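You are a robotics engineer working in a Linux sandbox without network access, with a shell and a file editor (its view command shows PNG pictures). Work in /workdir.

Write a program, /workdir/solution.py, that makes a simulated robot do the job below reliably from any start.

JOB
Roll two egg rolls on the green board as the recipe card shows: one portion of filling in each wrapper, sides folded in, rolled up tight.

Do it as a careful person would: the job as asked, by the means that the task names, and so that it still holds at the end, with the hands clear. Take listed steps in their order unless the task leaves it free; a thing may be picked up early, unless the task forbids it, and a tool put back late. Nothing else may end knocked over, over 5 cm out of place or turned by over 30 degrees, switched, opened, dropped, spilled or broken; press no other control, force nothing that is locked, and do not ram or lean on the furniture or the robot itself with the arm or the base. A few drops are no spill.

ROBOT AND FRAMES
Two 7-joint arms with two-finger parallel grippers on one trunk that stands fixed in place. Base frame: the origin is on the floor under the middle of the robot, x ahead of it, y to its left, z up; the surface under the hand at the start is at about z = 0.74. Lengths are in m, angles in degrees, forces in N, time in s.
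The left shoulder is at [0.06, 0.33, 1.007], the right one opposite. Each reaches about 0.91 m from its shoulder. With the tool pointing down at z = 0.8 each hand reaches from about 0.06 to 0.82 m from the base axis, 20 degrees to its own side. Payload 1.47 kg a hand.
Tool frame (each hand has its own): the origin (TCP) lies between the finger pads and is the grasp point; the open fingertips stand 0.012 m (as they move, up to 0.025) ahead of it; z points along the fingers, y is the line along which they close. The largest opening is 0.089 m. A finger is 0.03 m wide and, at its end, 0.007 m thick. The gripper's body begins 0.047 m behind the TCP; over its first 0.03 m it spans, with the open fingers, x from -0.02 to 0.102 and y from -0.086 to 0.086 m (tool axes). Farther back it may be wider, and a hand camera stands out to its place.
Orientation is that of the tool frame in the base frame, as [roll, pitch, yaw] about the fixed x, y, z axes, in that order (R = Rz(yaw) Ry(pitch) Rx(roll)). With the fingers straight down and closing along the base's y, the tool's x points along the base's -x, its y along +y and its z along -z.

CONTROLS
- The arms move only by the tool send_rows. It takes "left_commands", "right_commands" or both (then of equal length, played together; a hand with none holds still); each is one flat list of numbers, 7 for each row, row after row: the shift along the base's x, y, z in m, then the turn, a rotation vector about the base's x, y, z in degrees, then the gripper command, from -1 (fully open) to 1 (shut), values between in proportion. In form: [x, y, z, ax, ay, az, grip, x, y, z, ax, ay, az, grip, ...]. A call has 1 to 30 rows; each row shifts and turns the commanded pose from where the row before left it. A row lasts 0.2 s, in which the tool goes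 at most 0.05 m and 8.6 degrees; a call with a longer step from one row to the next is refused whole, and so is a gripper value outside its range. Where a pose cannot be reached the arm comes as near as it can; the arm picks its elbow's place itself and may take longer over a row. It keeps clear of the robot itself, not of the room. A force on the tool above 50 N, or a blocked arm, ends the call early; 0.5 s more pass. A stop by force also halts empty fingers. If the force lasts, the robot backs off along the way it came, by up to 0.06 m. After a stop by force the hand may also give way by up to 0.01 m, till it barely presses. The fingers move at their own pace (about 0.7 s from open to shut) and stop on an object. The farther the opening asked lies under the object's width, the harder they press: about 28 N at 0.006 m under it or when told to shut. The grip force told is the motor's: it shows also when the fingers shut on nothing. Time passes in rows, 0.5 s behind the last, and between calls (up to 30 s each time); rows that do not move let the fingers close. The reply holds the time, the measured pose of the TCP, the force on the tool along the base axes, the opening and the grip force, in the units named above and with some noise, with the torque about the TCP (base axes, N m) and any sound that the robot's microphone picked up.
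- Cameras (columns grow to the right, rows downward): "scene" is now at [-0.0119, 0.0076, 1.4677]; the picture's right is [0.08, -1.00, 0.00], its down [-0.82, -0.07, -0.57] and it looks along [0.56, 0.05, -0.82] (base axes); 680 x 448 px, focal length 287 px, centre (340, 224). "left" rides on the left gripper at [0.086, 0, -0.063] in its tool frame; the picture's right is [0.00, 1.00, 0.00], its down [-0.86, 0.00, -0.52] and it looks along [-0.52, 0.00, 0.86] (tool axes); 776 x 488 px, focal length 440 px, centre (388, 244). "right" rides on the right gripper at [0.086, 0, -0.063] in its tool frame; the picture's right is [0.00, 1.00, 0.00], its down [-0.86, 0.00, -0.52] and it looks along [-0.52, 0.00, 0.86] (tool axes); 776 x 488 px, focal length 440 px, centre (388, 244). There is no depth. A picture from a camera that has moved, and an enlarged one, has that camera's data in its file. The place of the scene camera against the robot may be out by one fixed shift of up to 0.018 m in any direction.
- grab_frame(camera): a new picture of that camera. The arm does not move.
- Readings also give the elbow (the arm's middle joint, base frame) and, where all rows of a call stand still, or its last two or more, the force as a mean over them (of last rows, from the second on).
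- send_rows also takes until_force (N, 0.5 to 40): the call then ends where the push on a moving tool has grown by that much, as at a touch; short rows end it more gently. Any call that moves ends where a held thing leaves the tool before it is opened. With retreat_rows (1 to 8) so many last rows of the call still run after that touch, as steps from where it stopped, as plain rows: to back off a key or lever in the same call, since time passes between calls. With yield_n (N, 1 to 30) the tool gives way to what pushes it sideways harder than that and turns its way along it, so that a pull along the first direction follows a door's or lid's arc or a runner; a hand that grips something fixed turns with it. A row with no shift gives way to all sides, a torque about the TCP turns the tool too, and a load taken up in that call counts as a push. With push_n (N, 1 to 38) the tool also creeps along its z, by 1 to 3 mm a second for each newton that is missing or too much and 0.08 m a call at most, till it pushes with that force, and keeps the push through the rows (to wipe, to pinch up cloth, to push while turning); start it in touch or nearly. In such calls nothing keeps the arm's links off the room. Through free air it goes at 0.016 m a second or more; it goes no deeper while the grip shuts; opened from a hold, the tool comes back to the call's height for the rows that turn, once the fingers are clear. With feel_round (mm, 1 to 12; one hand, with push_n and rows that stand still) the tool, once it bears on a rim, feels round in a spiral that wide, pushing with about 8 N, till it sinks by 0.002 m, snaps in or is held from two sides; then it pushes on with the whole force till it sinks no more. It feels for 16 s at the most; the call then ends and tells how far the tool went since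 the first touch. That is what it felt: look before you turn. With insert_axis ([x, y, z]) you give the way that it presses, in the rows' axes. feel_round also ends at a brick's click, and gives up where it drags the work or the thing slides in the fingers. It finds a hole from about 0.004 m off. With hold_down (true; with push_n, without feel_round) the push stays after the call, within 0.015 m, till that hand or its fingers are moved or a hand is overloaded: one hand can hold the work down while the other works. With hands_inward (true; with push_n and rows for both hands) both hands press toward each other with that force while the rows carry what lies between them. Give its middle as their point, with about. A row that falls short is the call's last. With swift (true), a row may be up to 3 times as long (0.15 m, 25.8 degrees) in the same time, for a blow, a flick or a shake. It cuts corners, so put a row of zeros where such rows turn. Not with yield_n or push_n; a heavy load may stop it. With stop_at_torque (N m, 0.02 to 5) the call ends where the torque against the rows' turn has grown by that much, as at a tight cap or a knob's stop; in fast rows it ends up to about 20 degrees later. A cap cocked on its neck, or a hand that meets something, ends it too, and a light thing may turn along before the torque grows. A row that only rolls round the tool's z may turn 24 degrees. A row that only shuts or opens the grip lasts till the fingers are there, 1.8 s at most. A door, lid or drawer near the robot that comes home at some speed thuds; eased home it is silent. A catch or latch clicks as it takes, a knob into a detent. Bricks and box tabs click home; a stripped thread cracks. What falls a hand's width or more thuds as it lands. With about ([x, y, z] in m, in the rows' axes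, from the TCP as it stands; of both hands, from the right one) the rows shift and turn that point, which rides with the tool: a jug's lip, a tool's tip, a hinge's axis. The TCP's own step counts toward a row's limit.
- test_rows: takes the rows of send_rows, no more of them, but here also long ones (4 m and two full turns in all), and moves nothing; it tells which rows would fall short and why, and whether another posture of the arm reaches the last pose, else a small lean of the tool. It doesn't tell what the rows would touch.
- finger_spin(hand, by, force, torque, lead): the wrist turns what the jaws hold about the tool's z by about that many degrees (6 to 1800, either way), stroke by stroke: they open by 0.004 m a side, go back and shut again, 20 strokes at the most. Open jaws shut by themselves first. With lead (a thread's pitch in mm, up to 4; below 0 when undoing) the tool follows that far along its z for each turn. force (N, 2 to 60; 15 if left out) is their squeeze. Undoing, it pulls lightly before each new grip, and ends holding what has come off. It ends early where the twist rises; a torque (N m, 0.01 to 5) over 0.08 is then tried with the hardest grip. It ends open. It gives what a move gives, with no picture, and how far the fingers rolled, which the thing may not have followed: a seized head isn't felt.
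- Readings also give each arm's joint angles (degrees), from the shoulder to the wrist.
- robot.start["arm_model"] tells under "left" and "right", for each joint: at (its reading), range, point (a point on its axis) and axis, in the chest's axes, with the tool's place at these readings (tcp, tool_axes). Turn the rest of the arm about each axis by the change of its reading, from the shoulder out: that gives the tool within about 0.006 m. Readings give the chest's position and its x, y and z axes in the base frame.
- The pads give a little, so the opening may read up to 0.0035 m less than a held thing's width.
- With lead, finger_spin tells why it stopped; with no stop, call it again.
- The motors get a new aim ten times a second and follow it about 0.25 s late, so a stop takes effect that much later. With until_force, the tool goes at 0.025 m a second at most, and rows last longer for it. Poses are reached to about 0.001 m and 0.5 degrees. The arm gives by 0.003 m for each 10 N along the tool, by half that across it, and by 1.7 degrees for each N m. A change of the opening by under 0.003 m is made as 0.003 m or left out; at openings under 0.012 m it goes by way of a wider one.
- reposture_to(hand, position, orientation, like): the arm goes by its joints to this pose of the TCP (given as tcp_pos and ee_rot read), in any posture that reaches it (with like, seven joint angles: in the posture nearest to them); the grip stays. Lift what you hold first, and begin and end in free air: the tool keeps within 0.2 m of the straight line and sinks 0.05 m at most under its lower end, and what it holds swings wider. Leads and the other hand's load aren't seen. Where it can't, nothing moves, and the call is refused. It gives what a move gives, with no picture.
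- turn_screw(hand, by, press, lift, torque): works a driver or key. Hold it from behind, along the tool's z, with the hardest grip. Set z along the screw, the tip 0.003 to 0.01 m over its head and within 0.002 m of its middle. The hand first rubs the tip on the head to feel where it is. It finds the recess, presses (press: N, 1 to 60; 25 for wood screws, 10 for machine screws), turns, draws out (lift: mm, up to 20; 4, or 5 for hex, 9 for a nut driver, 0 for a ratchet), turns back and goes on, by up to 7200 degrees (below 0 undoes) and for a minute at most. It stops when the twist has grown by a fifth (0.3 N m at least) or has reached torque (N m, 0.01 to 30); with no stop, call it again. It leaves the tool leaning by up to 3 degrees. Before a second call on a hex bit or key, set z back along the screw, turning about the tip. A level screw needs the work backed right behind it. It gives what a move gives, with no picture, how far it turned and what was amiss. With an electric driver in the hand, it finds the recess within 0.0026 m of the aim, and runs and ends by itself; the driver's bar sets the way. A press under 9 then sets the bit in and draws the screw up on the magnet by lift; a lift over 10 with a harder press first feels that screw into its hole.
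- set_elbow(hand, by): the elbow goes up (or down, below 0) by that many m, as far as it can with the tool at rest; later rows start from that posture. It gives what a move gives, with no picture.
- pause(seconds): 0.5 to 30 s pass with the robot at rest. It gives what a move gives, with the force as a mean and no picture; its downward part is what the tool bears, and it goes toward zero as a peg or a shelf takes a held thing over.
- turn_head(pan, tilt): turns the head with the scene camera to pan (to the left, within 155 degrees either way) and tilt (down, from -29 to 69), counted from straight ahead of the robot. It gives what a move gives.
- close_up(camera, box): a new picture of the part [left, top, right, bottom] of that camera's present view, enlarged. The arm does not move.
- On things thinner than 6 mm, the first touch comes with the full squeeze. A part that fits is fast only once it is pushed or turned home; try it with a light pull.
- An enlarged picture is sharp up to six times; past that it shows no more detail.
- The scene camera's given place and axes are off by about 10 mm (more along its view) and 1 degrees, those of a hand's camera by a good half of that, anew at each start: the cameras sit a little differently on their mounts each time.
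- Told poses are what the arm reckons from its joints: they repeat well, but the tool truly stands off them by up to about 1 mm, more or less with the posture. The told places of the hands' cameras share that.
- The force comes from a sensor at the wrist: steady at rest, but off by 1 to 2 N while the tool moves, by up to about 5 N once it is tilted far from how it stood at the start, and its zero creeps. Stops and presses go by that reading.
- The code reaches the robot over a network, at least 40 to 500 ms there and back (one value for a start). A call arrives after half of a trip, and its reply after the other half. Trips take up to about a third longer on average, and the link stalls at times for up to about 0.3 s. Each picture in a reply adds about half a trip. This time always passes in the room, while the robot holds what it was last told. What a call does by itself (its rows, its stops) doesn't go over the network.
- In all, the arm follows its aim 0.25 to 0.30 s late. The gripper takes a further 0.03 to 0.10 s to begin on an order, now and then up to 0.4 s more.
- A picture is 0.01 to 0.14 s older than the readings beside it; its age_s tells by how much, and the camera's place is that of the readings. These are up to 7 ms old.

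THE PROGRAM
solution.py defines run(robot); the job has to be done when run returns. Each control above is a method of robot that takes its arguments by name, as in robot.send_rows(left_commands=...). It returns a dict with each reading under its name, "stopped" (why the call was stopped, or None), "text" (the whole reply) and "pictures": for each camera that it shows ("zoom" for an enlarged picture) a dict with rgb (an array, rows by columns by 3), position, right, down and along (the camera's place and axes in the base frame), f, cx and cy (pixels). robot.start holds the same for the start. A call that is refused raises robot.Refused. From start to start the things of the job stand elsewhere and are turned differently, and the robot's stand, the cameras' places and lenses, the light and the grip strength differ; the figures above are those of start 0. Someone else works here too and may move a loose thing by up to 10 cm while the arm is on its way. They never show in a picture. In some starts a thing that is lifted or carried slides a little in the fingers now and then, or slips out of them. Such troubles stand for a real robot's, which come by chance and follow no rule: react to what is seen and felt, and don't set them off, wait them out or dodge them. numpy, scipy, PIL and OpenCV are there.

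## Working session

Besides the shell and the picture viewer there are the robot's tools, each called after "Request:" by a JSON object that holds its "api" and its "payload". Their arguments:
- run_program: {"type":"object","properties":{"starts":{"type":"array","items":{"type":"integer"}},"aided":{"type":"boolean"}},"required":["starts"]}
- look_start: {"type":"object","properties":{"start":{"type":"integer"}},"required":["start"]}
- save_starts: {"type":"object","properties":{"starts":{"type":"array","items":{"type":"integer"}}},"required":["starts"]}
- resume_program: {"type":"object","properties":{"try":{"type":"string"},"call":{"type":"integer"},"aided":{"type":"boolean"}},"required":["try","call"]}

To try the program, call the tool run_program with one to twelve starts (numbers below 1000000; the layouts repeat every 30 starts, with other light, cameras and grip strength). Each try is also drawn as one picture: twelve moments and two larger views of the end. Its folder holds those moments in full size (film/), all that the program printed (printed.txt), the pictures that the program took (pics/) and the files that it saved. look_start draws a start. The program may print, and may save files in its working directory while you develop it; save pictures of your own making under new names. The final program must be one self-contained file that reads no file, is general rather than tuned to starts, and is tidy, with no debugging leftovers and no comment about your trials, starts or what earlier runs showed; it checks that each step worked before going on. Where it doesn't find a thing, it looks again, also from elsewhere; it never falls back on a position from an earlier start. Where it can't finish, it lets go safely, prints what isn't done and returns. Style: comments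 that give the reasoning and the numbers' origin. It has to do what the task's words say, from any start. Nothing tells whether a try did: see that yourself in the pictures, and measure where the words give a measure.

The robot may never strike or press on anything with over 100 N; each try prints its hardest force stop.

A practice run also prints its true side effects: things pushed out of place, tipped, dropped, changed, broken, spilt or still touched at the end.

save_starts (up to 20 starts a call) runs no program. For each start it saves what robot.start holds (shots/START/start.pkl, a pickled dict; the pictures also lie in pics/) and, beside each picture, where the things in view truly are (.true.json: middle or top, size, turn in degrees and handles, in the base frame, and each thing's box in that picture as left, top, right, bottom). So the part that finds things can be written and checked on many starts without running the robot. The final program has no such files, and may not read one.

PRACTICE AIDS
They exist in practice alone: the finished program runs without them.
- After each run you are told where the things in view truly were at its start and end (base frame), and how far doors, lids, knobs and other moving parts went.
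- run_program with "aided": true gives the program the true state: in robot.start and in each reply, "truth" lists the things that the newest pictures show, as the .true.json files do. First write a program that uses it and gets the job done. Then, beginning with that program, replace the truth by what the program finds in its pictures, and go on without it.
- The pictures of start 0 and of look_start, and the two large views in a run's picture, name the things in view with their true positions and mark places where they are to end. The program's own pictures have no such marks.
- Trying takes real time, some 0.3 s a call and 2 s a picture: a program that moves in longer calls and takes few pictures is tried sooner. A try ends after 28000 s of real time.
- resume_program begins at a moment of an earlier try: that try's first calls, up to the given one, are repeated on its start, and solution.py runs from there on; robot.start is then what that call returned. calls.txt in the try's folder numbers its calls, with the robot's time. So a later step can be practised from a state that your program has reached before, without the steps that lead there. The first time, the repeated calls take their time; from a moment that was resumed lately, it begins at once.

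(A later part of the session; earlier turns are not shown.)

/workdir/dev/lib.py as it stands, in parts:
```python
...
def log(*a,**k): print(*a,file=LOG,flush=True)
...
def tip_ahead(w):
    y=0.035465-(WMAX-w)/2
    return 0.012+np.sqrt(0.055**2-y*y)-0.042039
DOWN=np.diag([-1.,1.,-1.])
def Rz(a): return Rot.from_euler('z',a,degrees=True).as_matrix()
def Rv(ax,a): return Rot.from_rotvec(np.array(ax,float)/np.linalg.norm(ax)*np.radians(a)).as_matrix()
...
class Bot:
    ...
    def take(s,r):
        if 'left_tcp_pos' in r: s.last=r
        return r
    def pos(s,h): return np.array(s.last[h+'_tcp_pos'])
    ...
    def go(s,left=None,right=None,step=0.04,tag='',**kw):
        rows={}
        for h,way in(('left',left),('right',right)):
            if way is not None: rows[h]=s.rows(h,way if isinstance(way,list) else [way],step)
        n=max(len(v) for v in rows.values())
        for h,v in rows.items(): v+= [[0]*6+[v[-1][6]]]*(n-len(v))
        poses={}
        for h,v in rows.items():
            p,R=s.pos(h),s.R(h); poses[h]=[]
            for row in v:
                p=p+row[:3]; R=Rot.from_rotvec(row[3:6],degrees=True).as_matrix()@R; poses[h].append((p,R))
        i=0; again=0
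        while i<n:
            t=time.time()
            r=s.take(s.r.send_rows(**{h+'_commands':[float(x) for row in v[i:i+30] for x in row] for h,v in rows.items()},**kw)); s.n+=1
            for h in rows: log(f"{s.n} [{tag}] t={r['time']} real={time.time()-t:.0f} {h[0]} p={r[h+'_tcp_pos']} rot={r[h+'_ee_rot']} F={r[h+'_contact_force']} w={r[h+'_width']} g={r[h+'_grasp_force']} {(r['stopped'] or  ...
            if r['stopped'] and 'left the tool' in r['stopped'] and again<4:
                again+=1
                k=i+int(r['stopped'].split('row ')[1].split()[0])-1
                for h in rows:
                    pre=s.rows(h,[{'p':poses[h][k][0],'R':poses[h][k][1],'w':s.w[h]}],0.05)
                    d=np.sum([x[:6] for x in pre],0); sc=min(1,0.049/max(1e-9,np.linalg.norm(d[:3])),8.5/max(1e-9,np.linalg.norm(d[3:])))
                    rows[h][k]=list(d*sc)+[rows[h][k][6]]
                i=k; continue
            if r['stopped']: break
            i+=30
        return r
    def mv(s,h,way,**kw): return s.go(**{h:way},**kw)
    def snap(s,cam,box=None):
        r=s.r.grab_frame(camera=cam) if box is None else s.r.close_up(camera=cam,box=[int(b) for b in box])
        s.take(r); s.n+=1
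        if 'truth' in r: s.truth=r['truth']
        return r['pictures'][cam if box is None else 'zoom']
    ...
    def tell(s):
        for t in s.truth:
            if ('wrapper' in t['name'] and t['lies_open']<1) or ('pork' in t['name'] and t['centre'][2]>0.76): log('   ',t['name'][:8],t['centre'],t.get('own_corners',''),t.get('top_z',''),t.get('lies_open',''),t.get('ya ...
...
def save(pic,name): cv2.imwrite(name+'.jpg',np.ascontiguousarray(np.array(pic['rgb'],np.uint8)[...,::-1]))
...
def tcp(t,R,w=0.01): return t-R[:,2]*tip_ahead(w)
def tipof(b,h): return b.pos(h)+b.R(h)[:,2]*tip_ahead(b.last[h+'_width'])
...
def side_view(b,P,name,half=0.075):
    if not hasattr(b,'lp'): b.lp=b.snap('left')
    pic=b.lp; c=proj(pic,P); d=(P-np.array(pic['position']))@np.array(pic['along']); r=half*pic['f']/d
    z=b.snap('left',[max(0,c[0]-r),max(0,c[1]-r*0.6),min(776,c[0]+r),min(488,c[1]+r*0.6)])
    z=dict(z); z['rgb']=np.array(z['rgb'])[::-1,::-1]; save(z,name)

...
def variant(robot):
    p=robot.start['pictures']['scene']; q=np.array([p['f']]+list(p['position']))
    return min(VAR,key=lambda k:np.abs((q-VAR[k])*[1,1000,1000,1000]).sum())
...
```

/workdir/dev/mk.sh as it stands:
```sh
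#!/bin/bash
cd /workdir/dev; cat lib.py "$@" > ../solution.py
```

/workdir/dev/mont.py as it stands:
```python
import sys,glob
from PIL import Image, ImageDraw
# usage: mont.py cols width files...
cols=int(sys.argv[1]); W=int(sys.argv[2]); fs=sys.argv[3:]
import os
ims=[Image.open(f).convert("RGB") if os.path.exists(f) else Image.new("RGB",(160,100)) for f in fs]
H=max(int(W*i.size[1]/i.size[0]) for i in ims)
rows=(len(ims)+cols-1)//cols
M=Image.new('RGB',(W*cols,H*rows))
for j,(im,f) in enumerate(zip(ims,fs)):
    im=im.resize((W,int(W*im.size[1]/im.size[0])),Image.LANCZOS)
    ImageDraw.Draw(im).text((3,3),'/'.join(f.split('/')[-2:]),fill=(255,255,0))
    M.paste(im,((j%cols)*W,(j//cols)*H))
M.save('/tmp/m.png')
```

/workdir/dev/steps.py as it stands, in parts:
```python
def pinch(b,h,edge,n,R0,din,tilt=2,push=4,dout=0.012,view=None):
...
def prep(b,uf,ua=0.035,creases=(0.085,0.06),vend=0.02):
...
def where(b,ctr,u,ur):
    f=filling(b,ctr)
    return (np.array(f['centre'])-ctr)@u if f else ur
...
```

```bash
cd /workdir/runs; python3 ../dev/mont.py 6 330 $(for s in 7 37 97 127 217; do for n in c0 g0 g1 g2 g3 g9; do echo 013_start$s/$n.jpg; done; done) 013_start187/{c0,f2,f3,t}.jpg; for s in 7 37 67 97 127 157 217 187; do echo == $s; grep -E 'roll|pork|press' 013_start$s/log.txt | tail -10 | awk '/pork/{printf "x=%s tilt=%s; ",$3,$NF} /roll|press/{for(i=1;i<=NF;i++) if($i ~ /^F=/) printf "%s%s%s ",$i,$(i+1),$(i+2)}'; echo; done
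```

```text
== 7
F=[-0.7,-1.0,3.4] x=[0.403, tilt=0; F=[-1.8,0.6,4.0] x=[0.419, tilt=33; F=[-2.2,0.1,4.7] x=[0.447, tilt=34; F=[-1.6,0.1,4.4] x=[0.476, tilt=33; x=[0.468, tilt=0; x=[0.468, tilt=0; 
== 37
F=[-2.2,-2.3,8.1] x=[0.403, tilt=1; F=[-3.5,-0.3,8.5] x=[0.42, tilt=34; F=[-1.9,0.5,4.7] x=[0.448, tilt=34; F=[-2.9,-0.1,7.0] x=[0.477, tilt=33; x=[0.47, tilt=1; x=[0.47, tilt=1; 
== 67
F=[-0.7,-0.9,4.2] x=[0.418, tilt=0; F=[-2.3,0.1,4.2] x=[0.435, tilt=33; F=[-2.1,0.2,4.0] x=[0.464, tilt=33; F=[-1.9,-0.1,3.5] x=[0.492, tilt=33; x=[0.485, tilt=0; x=[0.485, tilt=0; 
== 97
F=[-1.1,-2.0,6.7] x=[0.417, tilt=0; F=[-3.4,-0.8,8.2] x=[0.435, tilt=33; F=[-2.9,0.1,6.1] x=[0.464, tilt=33; F=[-3.4,-0.6,8.1] x=[0.493, tilt=33; x=[0.485, tilt=0; x=[0.485, tilt=0; 
== 127
F=[-0.8,-1.8,5.1] x=[0.393, tilt=0; F=[-1.1,-1.1,5.0] x=[0.407, tilt=40; F=[-0.5,-1.7,6.9] x=[0.425, tilt=91; F=[0.2,-0.5,0.0] x=[0.43, tilt=146; x=[0.394, tilt=2; x=[0.394, tilt=2; 
== 157
F=[-0.7,-0.9,4.4] x=[0.404, tilt=0; F=[-2.4,0.0,4.9] x=[0.421, tilt=33; F=[-2.1,0.2,4.2] x=[0.449, tilt=33; F=[-2.4,0.2,4.8] x=[0.478, tilt=33; x=[0.47, tilt=0; x=[0.47, tilt=0; 
== 217
F=[-2.1,-1.1,9.6] x=[0.404, tilt=1; F=[-4.3,-0.3,10.3] x=[0.421, tilt=34; F=[-4.8,-0.3,10.9] x=[0.45, tilt=34; F=[-4.4,-0.3,10.4] x=[0.479, tilt=33; x=[0.472, tilt=0; x=[0.472, tilt=0; 
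== 187
F=[-0.8,-1.0,3.8] x=[0.422, tilt=1; F=[-0.6,-1.7,5.5] x=[0.423, tilt=0; x=[0.423, tilt=1; F=[0.1,-1.8,5.1] x=[0.463, tilt=150; x=[0.424, tilt=1; x=[0.424, tilt=1; 
```

View /tmp/m.png

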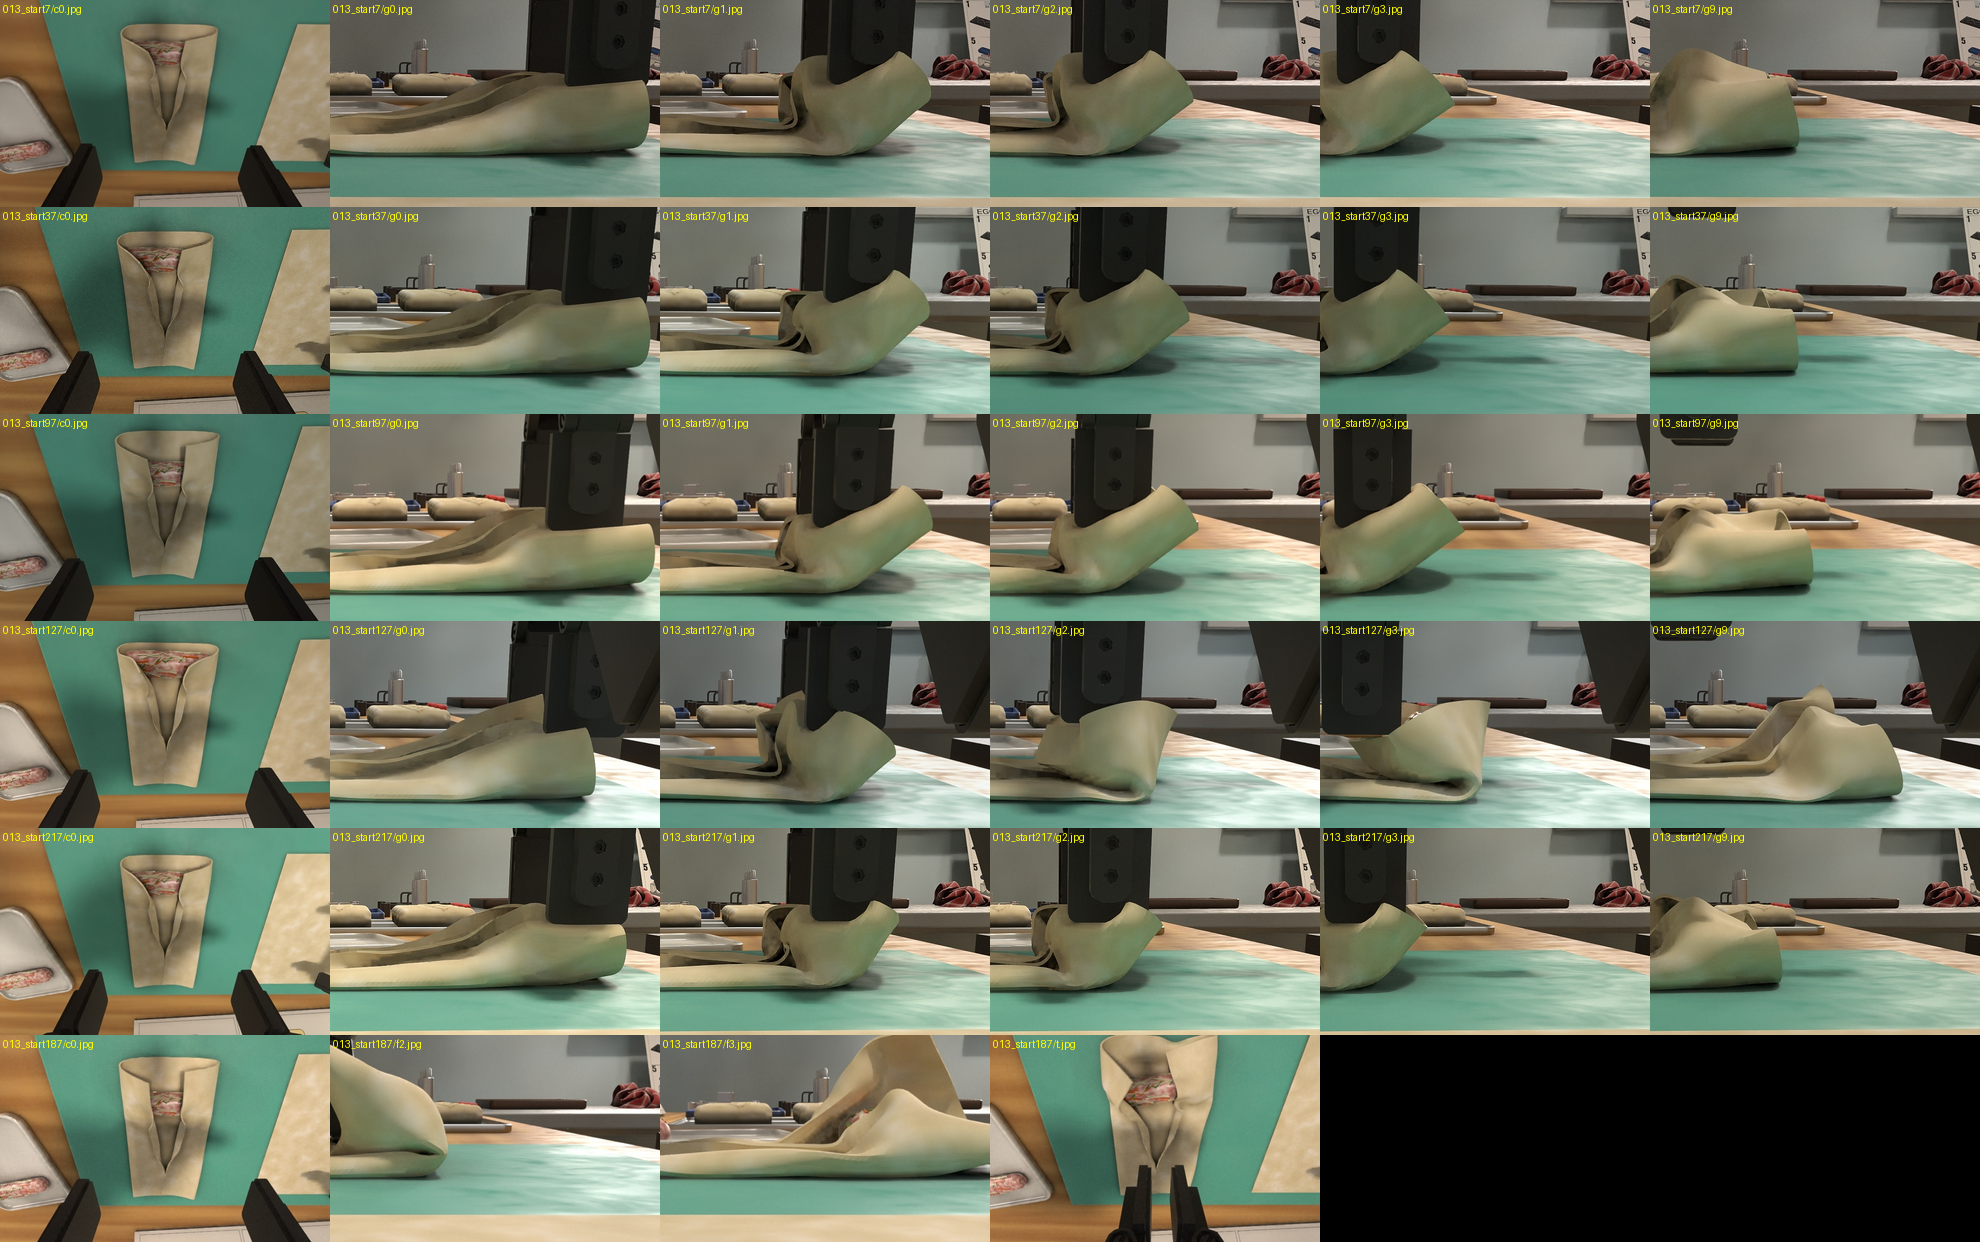

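```bash
cd /workdir/dev; sed -i "s/g={r\[h+'_grasp_force'\]} /g={r[h+'_grasp_force']} T={r[h+'_torque']} /" lib.py; cat >> steps.py <<'E'

def foot_pose(ctr,u,v,yaw,sg,a,vv,z,psi,rho,w):
    R=Rz(yaw+psi)@Rv([1,0,0],rho)@DOWN
    t=ctr+u*a+v*vv; t[2]=z
    return {'p':t-R@np.array([0,sg*(w/2+0.0035),tip_ahead(w)]),'R':R}
def foot(b,h,sg,w): return b.pos(h)+b.R(h)@np.array([0,sg*(w/2+0.0035),tip_ahead(w)])
def walk(b,h,ctr,u,v,yaw,ur,F=5,w=0.06,half=0.013,rho0=15,strides=6,uend=0.2):
    R0=Rz(yaw)@DOWN; D=w+0.007
    P=lambda: ctr+u*(ur+0.005)+Z*0.02
    t=ctr+u*(ur-0.015)
    b.mv(h,[{'p':tcp(t+Z*0.075,R0,w),'R':R0,'w':w},{'p':tcp(t+Z*0.034,R0,w),'step':0.015}],tag='over')
    b.mv(h,{'p':b.pos(h)-Z*0.016,'n':5},until_force=2.5,tag='touch')
    b.mv(h,{'n':2},push_n=F,tag='press')
    b.mv(h,{'p':b.pos(h)+u*2*(0.015+half),'n':18},push_n=F,tag='roll'); ur+=0.015+half
    side_view(b,P(),'w0'); b.tell(); ur=where(b,ctr,u,ur)
    sg=-1; psi=0; rho=0
    for i in range(strides):
        f=foot(b,h,sg,w); a=(f-ctr)@u; vv=(f-ctr)@v; z=f[2]
        # swing finger lands half behind the roll
        psi1=-sg*np.degrees(np.arcsin(np.clip((a-(ur-half))/D,0,0.7)))
        fp=lambda psi,rho: foot_pose(ctr,u,v,yaw,sg,a,vv,z,psi,rho,w)
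        way=[dict(fp(psi,-sg*rho0),n=1 if i else 3),dict(fp(psi1,-sg*rho0),n=1),dict(fp(psi1,0),n=4)]
        q=way[-1]; sg=-sg
        f=q['p']+q['R']@np.array([0,sg*D/2,tip_ahead(w)]); a=(f-ctr)@u; vv=(f-ctr)@v; z=f[2]
        way.append(dict(foot_pose(ctr,u,v,yaw,sg,a,vv,z,psi1,-sg*rho0,w),n=4))
        b.mv(h,way,push_n=F,tag='swap')
        f=foot(b,h,sg,w); z=f[2]
        adv=min(2*half,uend-ur)
        psi=-sg*np.degrees(np.arcsin(2*half/D)); n=16
        way=[foot_pose(ctr,u,v,yaw,sg,a+2*adv*k/n,vv,z,psi1+(psi-psi1)*k/n,-sg*rho0,w) for k in range(1,n+1)]
        b.mv(h,way,push_n=F,tag='roll'); ur+=adv
        side_view(b,P(),'w%d'%(i+1)); b.tell(); ur=where(b,ctr,u,ur)
        f=foot(b,h,sg,w); log('   foot',round((f-ctr)@u-ur,4),round((f-ctr)@v,4),round(f[2]-0.752,4),'ur',round(ur,4))
        if ur>uend-0.003: break
    b.mv(h,{'p':b.pos(h)+Z*0.04,'n':6},tag='up'); side_view(b,P(),'x'); b.tell()
    return where(b,ctr,u,ur)
E
cat > e10.py <<'E'
def run(robot):
    b=Bot(robot); k=variant(robot)
    df,F,w,half,n={0:(.020,5,.06,.013,2),1:(.020,5,.06,.013,3),2:(.020,5,.06,.013,7),3:(.020,8,.05,.011,8),4:(.024,7,.06,.013,4),5:(.017,7,.045,.010,9)}[k]
    uf=df-0.1075
    ctr,u,v,yaw,h=prep(b,uf,ua=0.05,creases=(0.17,0.11,0.05))
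    uf=where(b,ctr,u,uf)
    ur=walk(b,h,ctr,u,v,yaw,uf,F=F,w=w,half=half,strides=n,uend=0.10,rho0=18)
    b.mv(h,{'p':ctr+Z*0.14+u*ur,'R':Rz(yaw)@DOWN}); save(b.snap(h),'t'); b.tell()
E
./mk.sh steps.py e10.py
```

```text
(no output)
```

Request:
{"api": "run_program", "payload": {"starts": [7,37,67,97,127,157], "aided": true}}

```text
start 7: the program ran to its end; ended at 105 s after 51 calls; force stops 0; side effects: none; picture: runs/014_start7/film.png
truly, at the start (base frame, m): square wrapper middle [0.482, 0.239, 0.753], its own corners [[0.375, 0.348, 0.753], [0.373, 0.133, 0.753], [0.588, 0.13, 0.753], [0.59, 0.345, 0.753]], 100% lying open; square wrapper middle [0.479, -0.011, 0.753], its own corners [[0.373, 0.098, 0.753], [0.371, -0.117, 0.753], [0.586, -0.12, 0.753], [0.588, 0.095, 0.753]], 100% lying open; pork filling portion middle [0.499, -0.268, 0.756], turned -78.0 degrees; pork filling portion middle [0.568, -0.253, 0.756], turned -78.0 degrees; square filling dish middle [0.534, -0.261, 0.746], turned -78.0 degrees; green rolling board middle [0.481, 0.114, 0.746], turned -91.0 degrees; mini egg roll middle [0.51, -0.51, 0.757], turned 0.0 degrees; mini egg roll middle [0.39, -0.51, 0.757], turned 0.0 degrees; mini egg roll middle [0.51, -0.562, 0.757], turned 0.0 degrees; recipe card middle [0.783, 0.137, 0.873], turned -86.0 degrees; mini egg roll middle [0.39, -0.562, 0.757], turned 0.0 degrees; small baking sheet middle [0.45, -0.588, 0.745], turned -90.0 degrees; mini egg roll middle [0.51, -0.614, 0.757], turned 0.0 degrees; mini egg roll middle [0.39, -0.614, 0.757], turned 0.0 degrees
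truly, at the end (base frame, m): square wrapper middle [0.482, 0.239, 0.753], its own corners [[0.375, 0.348, 0.753], [0.373, 0.133, 0.753], [0.588, 0.13, 0.753], [0.59, 0.345, 0.753]], 100% lying open; square wrapper middle [0.489, -0.006, 0.758], its own corners [[0.461, 0.036, 0.785], [0.42, -0.008, 0.787], [0.592, -0.012, 0.755], [0.589, -0.015, 0.757]], 48% lying open; pork filling portion middle [0.416, 0.001, 0.77], turned -105.0 degrees; pork filling portion middle [0.568, -0.253, 0.756], turned -78.0 degrees; green rolling board middle [0.481, 0.114, 0.746], turned -91.0 degrees; recipe card middle [0.783, 0.137, 0.873], turned -86.0 degrees; square filling dish middle [0.534, -0.261, 0.746], turned -78.0 degrees

start 37: the program ran to its end; ended at 107 s after 52 calls; force stops 0; side effects: none; picture: runs/014_start37/film.png
truly, at the start (base frame, m): square wrapper middle [0.482, 0.239, 0.753], its own corners [[0.375, 0.348, 0.753], [0.373, 0.133, 0.753], [0.588, 0.13, 0.753], [0.59, 0.345, 0.753]], 100% lying open; square wrapper middle [0.479, -0.011, 0.753], its own corners [[0.373, 0.098, 0.753], [0.371, -0.117, 0.753], [0.586, -0.12, 0.753], [0.588, 0.095, 0.753]], 100% lying open; pork filling portion middle [0.499, -0.268, 0.756], turned -78.0 degrees; pork filling portion middle [0.568, -0.253, 0.756], turned -78.0 degrees; green rolling board middle [0.481, 0.114, 0.746], turned -91.0 degrees; square filling dish middle [0.534, -0.261, 0.746], turned -78.0 degrees; recipe card middle [0.783, 0.137, 0.873], turned -86.0 degrees
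truly, at the end (base frame, m): square wrapper middle [0.482, 0.239, 0.753], its own corners [[0.375, 0.348, 0.753], [0.373, 0.133, 0.753], [0.588, 0.13, 0.753], [0.59, 0.345, 0.753]], 100% lying open; square wrapper middle [0.495, -0.039, 0.758], its own corners [[0.463, 0.0, 0.79], [0.392, -0.05, 0.797], [0.587, -0.083, 0.755], [0.585, -0.088, 0.757]], 51% lying open; pork filling portion middle [0.419, -0.005, 0.765], turned -123.0 degrees; pork filling portion middle [0.568, -0.253, 0.756], turned -78.0 degrees; green rolling board middle [0.481, 0.114, 0.746], turned -91.0 degrees; recipe card middle [0.783, 0.137, 0.873], turned -86.0 degrees; square filling dish middle [0.534, -0.261, 0.746], turned -78.0 degrees

start 67: the program ran to its end; ended at 146 s after 64 calls; force stops 0; side effects: none; picture: runs/014_start67/film.png
truly, at the start (base frame, m): square wrapper middle [0.482, 0.239, 0.753], its own corners [[0.375, 0.348, 0.753], [0.373, 0.133, 0.753], [0.588, 0.13, 0.753], [0.59, 0.345, 0.753]], 100% lying open; square wrapper middle [0.479, -0.011, 0.753], its own corners [[0.373, 0.098, 0.753], [0.371, -0.117, 0.753], [0.586, -0.12, 0.753], [0.588, 0.095, 0.753]], 100% lying open; pork filling portion middle [0.499, -0.268, 0.756], turned -78.0 degrees; pork filling portion middle [0.568, -0.253, 0.756], turned -78.0 degrees; square filling dish middle [0.534, -0.261, 0.746], turned -78.0 degrees; green rolling board middle [0.481, 0.114, 0.746], turned -91.0 degrees; mini egg roll middle [0.39, -0.51, 0.757], turned 0.0 degrees; recipe card middle [0.783, 0.137, 0.873], turned -86.0 degrees; mini egg roll middle [0.51, -0.51, 0.757], turned 0.0 degrees
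truly, at the end (base frame, m): square wrapper middle [0.482, 0.239, 0.753], its own corners [[0.375, 0.348, 0.753], [0.373, 0.133, 0.753], [0.588, 0.131, 0.753], [0.59, 0.345, 0.753]], 100% lying open; square wrapper middle [0.499, 0.04, 0.757], its own corners [[0.447, -0.008, 0.777], [0.479, -0.059, 0.771], [0.539, 0.137, 0.757], [0.547, 0.129, 0.758]], 51% lying open; pork filling portion middle [0.434, -0.038, 0.766], turned -126.0 degrees; pork filling portion middle [0.568, -0.253, 0.756], turned -78.0 degrees; green rolling board middle [0.481, 0.114, 0.746], turned -91.0 degrees; recipe card middle [0.783, 0.137, 0.873], turned -86.0 degrees; square filling dish middle [0.534, -0.261, 0.746], turned -78.0 degrees

start 97: the program ran to its end; ended at 134 s after 71 calls; force stops 0; side effects: none; picture: runs/014_start97/film.png
truly, at the start (base frame, m): square wrapper middle [0.482, 0.239, 0.753], its own corners [[0.375, 0.348, 0.753], [0.373, 0.133, 0.753], [0.588, 0.13, 0.753], [0.59, 0.345, 0.753]], 100% lying open; square wrapper middle [0.479, -0.011, 0.753], its own corners [[0.373, 0.098, 0.753], [0.371, -0.117, 0.753], [0.586, -0.12, 0.753], [0.588, 0.095, 0.753]], 100% lying open; pork filling portion middle [0.499, -0.268, 0.756], turned -78.0 degrees; pork filling portion middle [0.568, -0.253, 0.756], turned -78.0 degrees; green rolling board middle [0.481, 0.114, 0.746], turned -91.0 degrees; square filling dish middle [0.534, -0.261, 0.746], turned -78.0 degrees; mini egg roll middle [0.39, -0.51, 0.757], turned 0.0 degrees; mini egg roll middle [0.51, -0.51, 0.757], turned 0.0 degrees; recipe card middle [0.783, 0.137, 0.873], turned -86.0 degrees; mini egg roll middle [0.39, -0.562, 0.757], turned 0.0 degrees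; mini egg roll middle [0.51, -0.562, 0.757], turned 0.0 degrees; small baking sheet middle [0.45, -0.588, 0.745], turned -90.0 degrees; mini egg roll middle [0.39, -0.614, 0.757], turned 0.0 degrees; mini egg roll middle [0.51, -0.614, 0.757], turned 0.0 degrees
truly, at the end (base frame, m): square wrapper middle [0.482, 0.239, 0.753], its own corners [[0.375, 0.348, 0.753], [0.373, 0.133, 0.753], [0.588, 0.13, 0.753], [0.59, 0.345, 0.753]], 100% lying open; square wrapper middle [0.552, -0.004, 0.757], its own corners [[0.473, 0.05, 0.801], [0.517, -0.034, 0.78], [0.653, 0.009, 0.743], [0.652, 0.005, 0.745]], 51% lying open; pork filling portion middle [0.459, -0.021, 0.766], turned -49.0 degrees; pork filling portion middle [0.568, -0.253, 0.756], turned -78.0 degrees; green rolling board middle [0.481, 0.114, 0.746], turned -91.0 degrees; recipe card middle [0.783, 0.137, 0.873], turned -86.0 degrees; square filling dish middle [0.534, -0.261, 0.746], turned -78.0 degrees

start 127: the program ran to its end; ended at 108 s after 55 calls; force stops 0; side effects: none; picture: runs/014_start127/film.png
truly, at the start (base frame, m): square wrapper middle [0.482, 0.239, 0.753], its own corners [[0.375, 0.348, 0.753], [0.373, 0.133, 0.753], [0.588, 0.13, 0.753], [0.59, 0.345, 0.753]], 100% lying open; square wrapper middle [0.479, -0.011, 0.753], its own corners [[0.373, 0.098, 0.753], [0.371, -0.117, 0.753], [0.586, -0.12, 0.753], [0.588, 0.095, 0.753]], 100% lying open; pork filling portion middle [0.499, -0.268, 0.756], turned -78.0 degrees; pork filling portion middle [0.568, -0.253, 0.756], turned -78.0 degrees; square filling dish middle [0.534, -0.261, 0.746], turned -78.0 degrees; green rolling board middle [0.481, 0.114, 0.746], turned -91.0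 degrees; mini egg roll middle [0.51, -0.51, 0.757], turned 0.0 degrees; mini egg roll middle [0.39, -0.51, 0.757], turned 0.0 degrees; mini egg roll middle [0.51, -0.562, 0.757], turned 0.0 degrees; mini egg roll middle [0.39, -0.562, 0.757], turned 0.0 degrees
truly, at the end (base frame, m): square wrapper middle [0.482, 0.239, 0.753], its own corners [[0.375, 0.348, 0.753], [0.373, 0.133, 0.753], [0.588, 0.13, 0.753], [0.59, 0.345, 0.753]], 100% lying open; square wrapper middle [0.499, -0.015, 0.757], its own corners [[0.462, 0.034, 0.776], [0.449, -0.054, 0.772], [0.601, -0.032, 0.755], [0.598, -0.035, 0.757]], 50% lying open; pork filling portion middle [0.431, -0.001, 0.767], turned -78.0 degrees; pork filling portion middle [0.568, -0.253, 0.756], turned -78.0 degrees; green rolling board middle [0.481, 0.114, 0.746], turned -91.0 degrees; recipe card middle [0.783, 0.137, 0.873], turned -86.0 degrees; square filling dish middle [0.534, -0.261, 0.746], turned -78.0 degrees

start 157: the program ran to its end; ended at 152 s after 71 calls; force stops 0; side effects: none; picture: runs/014_start157/film.png
truly, at the start (base frame, m): square wrapper middle [0.482, 0.239, 0.753], its own corners [[0.375, 0.348, 0.753], [0.373, 0.133, 0.753], [0.588, 0.13, 0.753], [0.59, 0.345, 0.753]], 100% lying open; square wrapper middle [0.479, -0.011, 0.753], its own corners [[0.373, 0.098, 0.753], [0.371, -0.117, 0.753], [0.586, -0.12, 0.753], [0.588, 0.095, 0.753]], 100% lying open; pork filling portion middle [0.499, -0.268, 0.756], turned -78.0 degrees; pork filling portion middle [0.568, -0.253, 0.756], turned -78.0 degrees; green rolling board middle [0.481, 0.114, 0.746], turned -91.0 degrees; square filling dish middle [0.534, -0.261, 0.746], turned -78.0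 degrees; recipe card middle [0.783, 0.137, 0.873], turned -86.0 degrees; mini egg roll middle [0.39, -0.51, 0.757], turned 0.0 degrees; mini egg roll middle [0.51, -0.51, 0.757], turned 0.0 degrees
truly, at the end (base frame, m): square wrapper middle [0.482, 0.239, 0.753], its own corners [[0.375, 0.348, 0.753], [0.373, 0.133, 0.753], [0.588, 0.13, 0.753], [0.59, 0.345, 0.753]], 100% lying open; square wrapper middle [0.53, -0.028, 0.757], its own corners [[0.473, 0.011, 0.771], [0.451, -0.046, 0.79], [0.628, -0.064, 0.755], [0.623, -0.068, 0.757]], 51% lying open; pork filling portion middle [0.448, 0.003, 0.765], turned -107.0 degrees; pork filling portion middle [0.568, -0.253, 0.756], turned -78.0 degrees; green rolling board middle [0.481, 0.114, 0.746], turned -91.0 degrees; recipe card middle [0.783, 0.137, 0.873], turned -86.0 degrees; square filling dish middle [0.534, -0.261, 0.746], turned -78.0 degrees
```

```bash
cd /workdir/runs; python3 ../dev/mont.py 6 330 $(for s in 7 37 97 127 157; do for n in w0 w1 w2 w3 x t; do echo 014_start$s/$n.jpg; done; done); for s in 7 37 97; do echo == $s; grep -E 'roll|pork|swap|foot' 014_start$s/log.txt | awk '/roll/{f=1} f' | head -14 | sed -E 's/t=[0-9.]+ real=[0-9]+ //; s/ +/ /g' | cut -c1-150; done
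```

```text
== 7
39 [roll] r p=[0.433, -0.0077, 0.803] rot=[-179.9, -0.3, 179.3] F=[-0.9, -1.1, 8.1] w=0.0605 g=1.6 T=[-0.15, 0.13, 0.02] 
 pork fil [0.42, -0.008, 0.769] -90.0 94
42 [swap] r p=[0.4166, -0.0017, 0.8082] rot=[-162.5, 0.1, -158.0] F=[-0.3, 1.7, 4.0] w=0.0612 g=1.0 T=[0.09, 0.07, 0.05] 
43 [roll] r p=[0.4488, -0.0072, 0.7974] rot=[-161.6, 0.0, 156.5] F=[-0.3, 0.1, 0.1] w=0.0599 g=0.1 T=[0.01, -0.08, 0.05] 
 pork fil [0.416, -0.009, 0.769] -104.0 146
 foot 0.0425 0.0269 0.0151 ur -0.0635
45 [swap] r p=[0.4291, -0.0146, 0.7977] rot=[161.9, -0.2, 134.5] F=[-0.7, -0.5, 3.1] w=0.0616 g=0.5 T=[-0.04, 0.07, 0.01] 
46 [roll] r p=[0.4538, -0.0071, 0.7931] rot=[161.5, 0.2, -157.8] F=[-0.3, 1.2, 2.2] w=0.0605 g=0.9 T=[0.06, 0.02, -0.04] 
 pork fil [0.432, -0.002, 0.77] -103.0 163
 foot 0.0318 -0.0194 0.0108 ur -0.0476
 pork fil [0.416, 0.001, 0.77] -105.0 131
 pork fil [0.416, 0.001, 0.77] -105.0 131
== 37
37 [roll] r p=[0.4336, -0.009, 0.8024] rot=[180.0, 0.0, 179.3] F=[-1.1, -0.2, 7.0] w=0.0605 g=1.2 T=[-0.07, 0.14, -0.03] 
 pork fil [0.422, -0.01, 0.769] -90.0 89
40 [swap] r p=[0.419, -0.0027, 0.8072] rot=[-162.3, 0.1, -159.1] F=[-0.7, 1.9, 4.2] w=0.0608 g=1.2 T=[0.1, 0.08, 0.0] 
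41 [roll] r p=[0.4508, -0.0087, 0.7953] rot=[-161.7, 0.0, 156.3] F=[0.0, 0.1, 0.0] w=0.0601 g=0.0 T=[-0.01, 0.01, 0.01] 
 pork fil [0.421, -0.013, 0.769] -100.0 152
 foot 0.0396 0.0264 0.013 ur -0.0585
43 [swap] r p=[0.4315, -0.0162, 0.7962] rot=[162.1, -0.1, 134.4] F=[0.3, -1.1, 3.6] w=0.0616 g=0.5 T=[-0.12, 0.03, 0.01] 
44 [roll] r p=[0.455, -0.0084, 0.7892] rot=[161.9, -0.1, -157.9] F=[-0.2, -0.3, 0.1] w=0.0585 g=0.1 T=[0.03, 0.01, 0.0] 
 pork fil [0.418, -0.005, 0.769] -80.0 167
 foot 0.0469 -0.0199 0.007 ur -0.0616
46 [swap] r p=[0.4354, 0.0011, 0.7863] rot=[-162.2, 0.1, -136.2] F=[-0.2, 0.5, 2.9] w=0.0593 g=0.5 T=[0.04, 0.02, 0.01] 
47 [roll] r p=[0.4595, -0.01, 0.7795] rot=[-161.9, -0.1, 156.7] F=[-1.0, -0.3, 2.2] w=0.0597 g=0.0 T=[0.11, -0.05, 0.05] 
 pork fil [0.423, -0.009, 0.767] -123.0 156
 foot 0.0462 0.0254 -0.0027 ur -0.0565
== 97
37 [roll] r p=[0.4306, -0.0063, 0.8035] rot=[-180.0, -0.2, 179.3] F=[-2.0, -1.6, 10.1] w=0.0508 g=1.7 T=[-0.23, 0.16, -0.01] 
 pork fil [0.42, -0.008, 0.768] -93.0 84
40 [swap] r p=[0.4175, -0.0004, 0.8035] rot=[-162.0, 0.3, -158.5] F=[-1.2, 1.2, 3.3] w=0.0512 g=0.5 T=[0.07, -0.05, 0.03] 
41 [roll] r p=[0.4464, -0.0048, 0.7948] rot=[-161.5, 0.2, 156.8] F=[-0.3, -1.7, 9.2] w=0.0527 g=3.1 T=[-0.19, 0.02, 0.08] 
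 pork fil [0.435, -0.01, 0.768] -102.0 96
 foot 0.019 0.0233 0.0123 ur -0.0445
43 [swap] r p=[0.4355, -0.017, 0.8041] rot=[162.0, -0.3, 147.4] F=[0.0, 0.1, 2.8] w=0.0508 g=0.2 T=[-0.1, 0.01, 0.0] stopped in row 11 (right hand): t
44 [swap] r p=[0.4349, -0.0179, 0.7964] rot=[161.9, -0.1, 147.4] F=[-0.2, -1.9, 7.0] w=0.0525 g=1.8 T=[-0.07, 0.01, 0.01] 
45 [roll] r p=[0.4599, -0.0123, 0.7931] rot=[161.4, 0.1, -158.2] F=[-0.3, 2.3, 9.6] w=0.0527 g=2.9 T=[0.1, 0.16, -0.06] 
 pork fil [0.442, -0.005, 0.767] -67.0 127
 foot 0.0257 -0.0206 0.0106 ur -0.0376
47 [swap] r p=[0.4473, -0.0047, 0.8004] rot=[-167.7, -0.2, -140.7] F=[0.5, 0.3, 1.2] w=0.0508 g=0.1 T=[-0.12, 0.01, -0.01] stopped in row 12 (right ha
48 [swap] r p=[0.4428, -0.0003, 0.7949] rot=[-162.0, 0.1, -140.7] F=[-0.4, 1.8, 7.8] w=0.0527 g=3.2 T=[-0.11, 0.01, 0.01] 
49 [roll] r p=[0.4683, -0.0091, 0.7918] rot=[-161.5, 0.2, 156.7] F=[-0.5, -2.8, 9.2] w=0.0512 g=3.9 T=[-0.29, 0.13, 0.14] 
```

View /tmp/m.png

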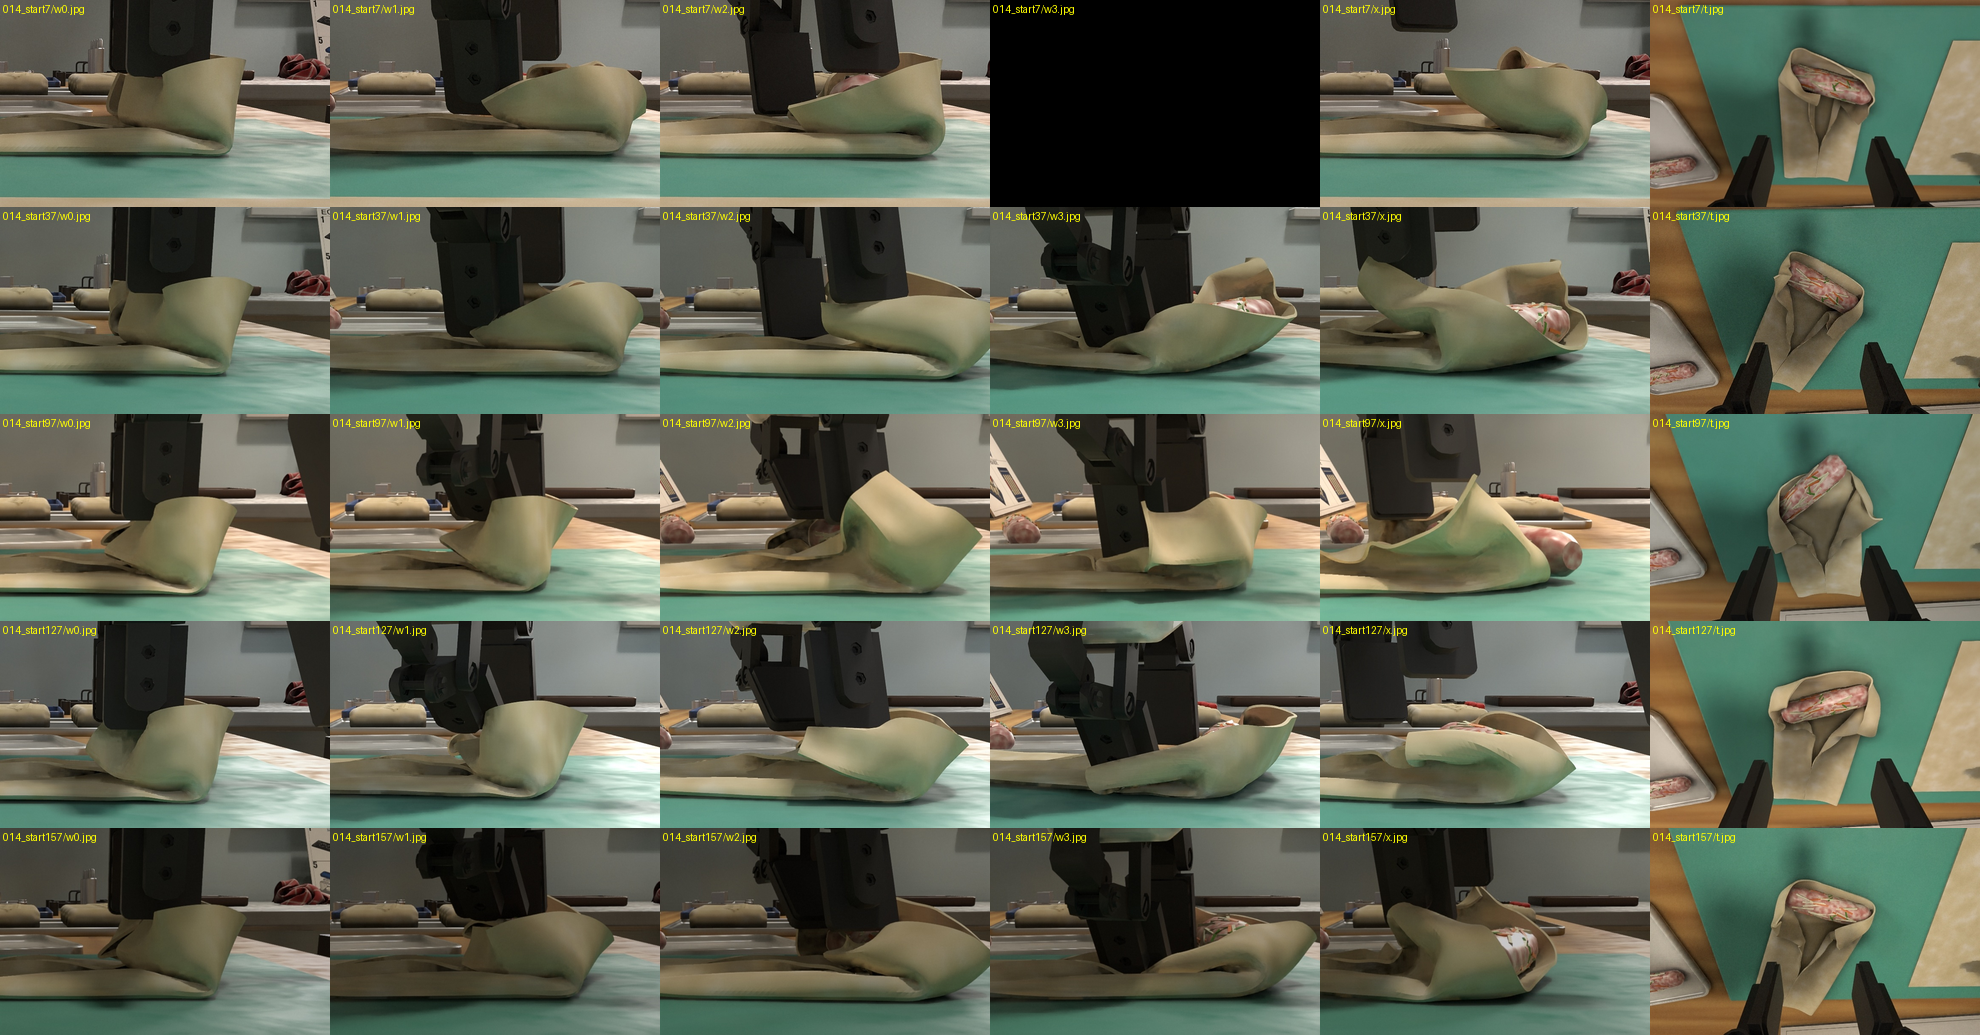

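```bash
cd /workdir/dev; cat >> steps.py <<'E'

def meanF(b,h,tag,s=1.5):
    r=b.take(b.r.pause(seconds=s)); b.n+=1; log('   mean',tag,r[h+'_contact_force'],r[h+'_torque'])
def carry(b,h,ctr,u,v,yaw,uf,din=0.022,lean=10,endu=0.07,endz=0.016,top=0.04,tilt=4.5):
    n=-u; ax=np.cross(n,Z); R0=Rz(yaw-90)@DOWN
    b.mv(h,{'p':ctr-u*0.1+Z*0.11,'R':R0}); meanF(b,h,'free')
    R=pinch(b,h,ctr+n*0.1075,n,R0,din,tilt=tilt,dout=0.008)
    t0=tipof(b,h); a0=(t0-ctr)@u; a1=uf+endu
    way=[]; thm=np.pi-np.arcsin(endz/top)
    for k in range(1,15):
        th=thm*k/14
        a=a0+(a1-a0)*(1-np.cos(th))/(1-np.cos(thm))
        t=t0+u*(a-a0)+Z*(top*np.sin(th))
        Rk=Rv(ax,lean*k/14)@R
        way.append({'p':tcp(t,Rk),'R':Rk})
    b.mv(h,way,tag='arc')
E
cat > e11.py <<'E'
def run(robot):
    b=Bot(robot); k=variant(robot)
    df,endu,endz,hold,vend,cre={0:(.0825,.075,.010,0,.02,1),1:(.0825,.075,.010,20,.02,1),2:(.069,.090,.010,0,.02,1),3:(.069,.090,.010,20,.02,1),4:(.055,.085,.010,0,.035,0),5:(.055,.085,.010,20,.035,0),6:(.069,.085,.010,0,.04,0),7:(.1,.08,.010,0,.02,1)}[k]
    uf=df-0.1075
    ctr,u,v,yaw,h=prep(b,uf,ua=0.035,creases=(0.085-uf,0.06,-0.097-uf) if cre else (0.085-uf,0.06),vend=vend)
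    uf=where(b,ctr,u,uf); P=ctr+u*(uf+0.045)+Z*0.02
    carry(b,h,ctr,u,v,yaw,uf,din=0.026 if cre else 0.022,endu=endu,endz=endz,tilt=4.5 if cre else 3,top=0.04 if df<0.08 else 0.05)
    side_view(b,P,'f1'); b.tell(); meanF(b,h,'held'); save(b.snap(h),'h1')
    if hold:
        b.mv(h,{'n':6},push_n=12,tag='press'); robot.pause(seconds=hold); b.n+=1; meanF(b,h,'held')
    b.mv(h,{'w':0.036,'p':b.pos(h)+u*0.016,'n':5,'ramp':1},tag='open')
    side_view(b,P,'f2'); b.tell(); meanF(b,h,'opened'); save(b.snap(h),'h2')
    b.mv(h,{'p':b.pos(h)+Z*0.015,'n':6},tag='up')
    side_view(b,P,'f3'); b.tell(); meanF(b,h,'up')
    b.mv(h,{'p':b.pos(h)+Z*0.05,'n':16},tag='up')
    side_view(b,P,'f4'); b.tell(); meanF(b,h,'up')
    b.mv(h,{'p':ctr+Z*0.14+u*(uf+0.03),'R':Rz(yaw)@DOWN}); save(b.snap(h),'t'); b.tell()
E
./mk.sh steps.py e11.py
```

```text
(no output)
```

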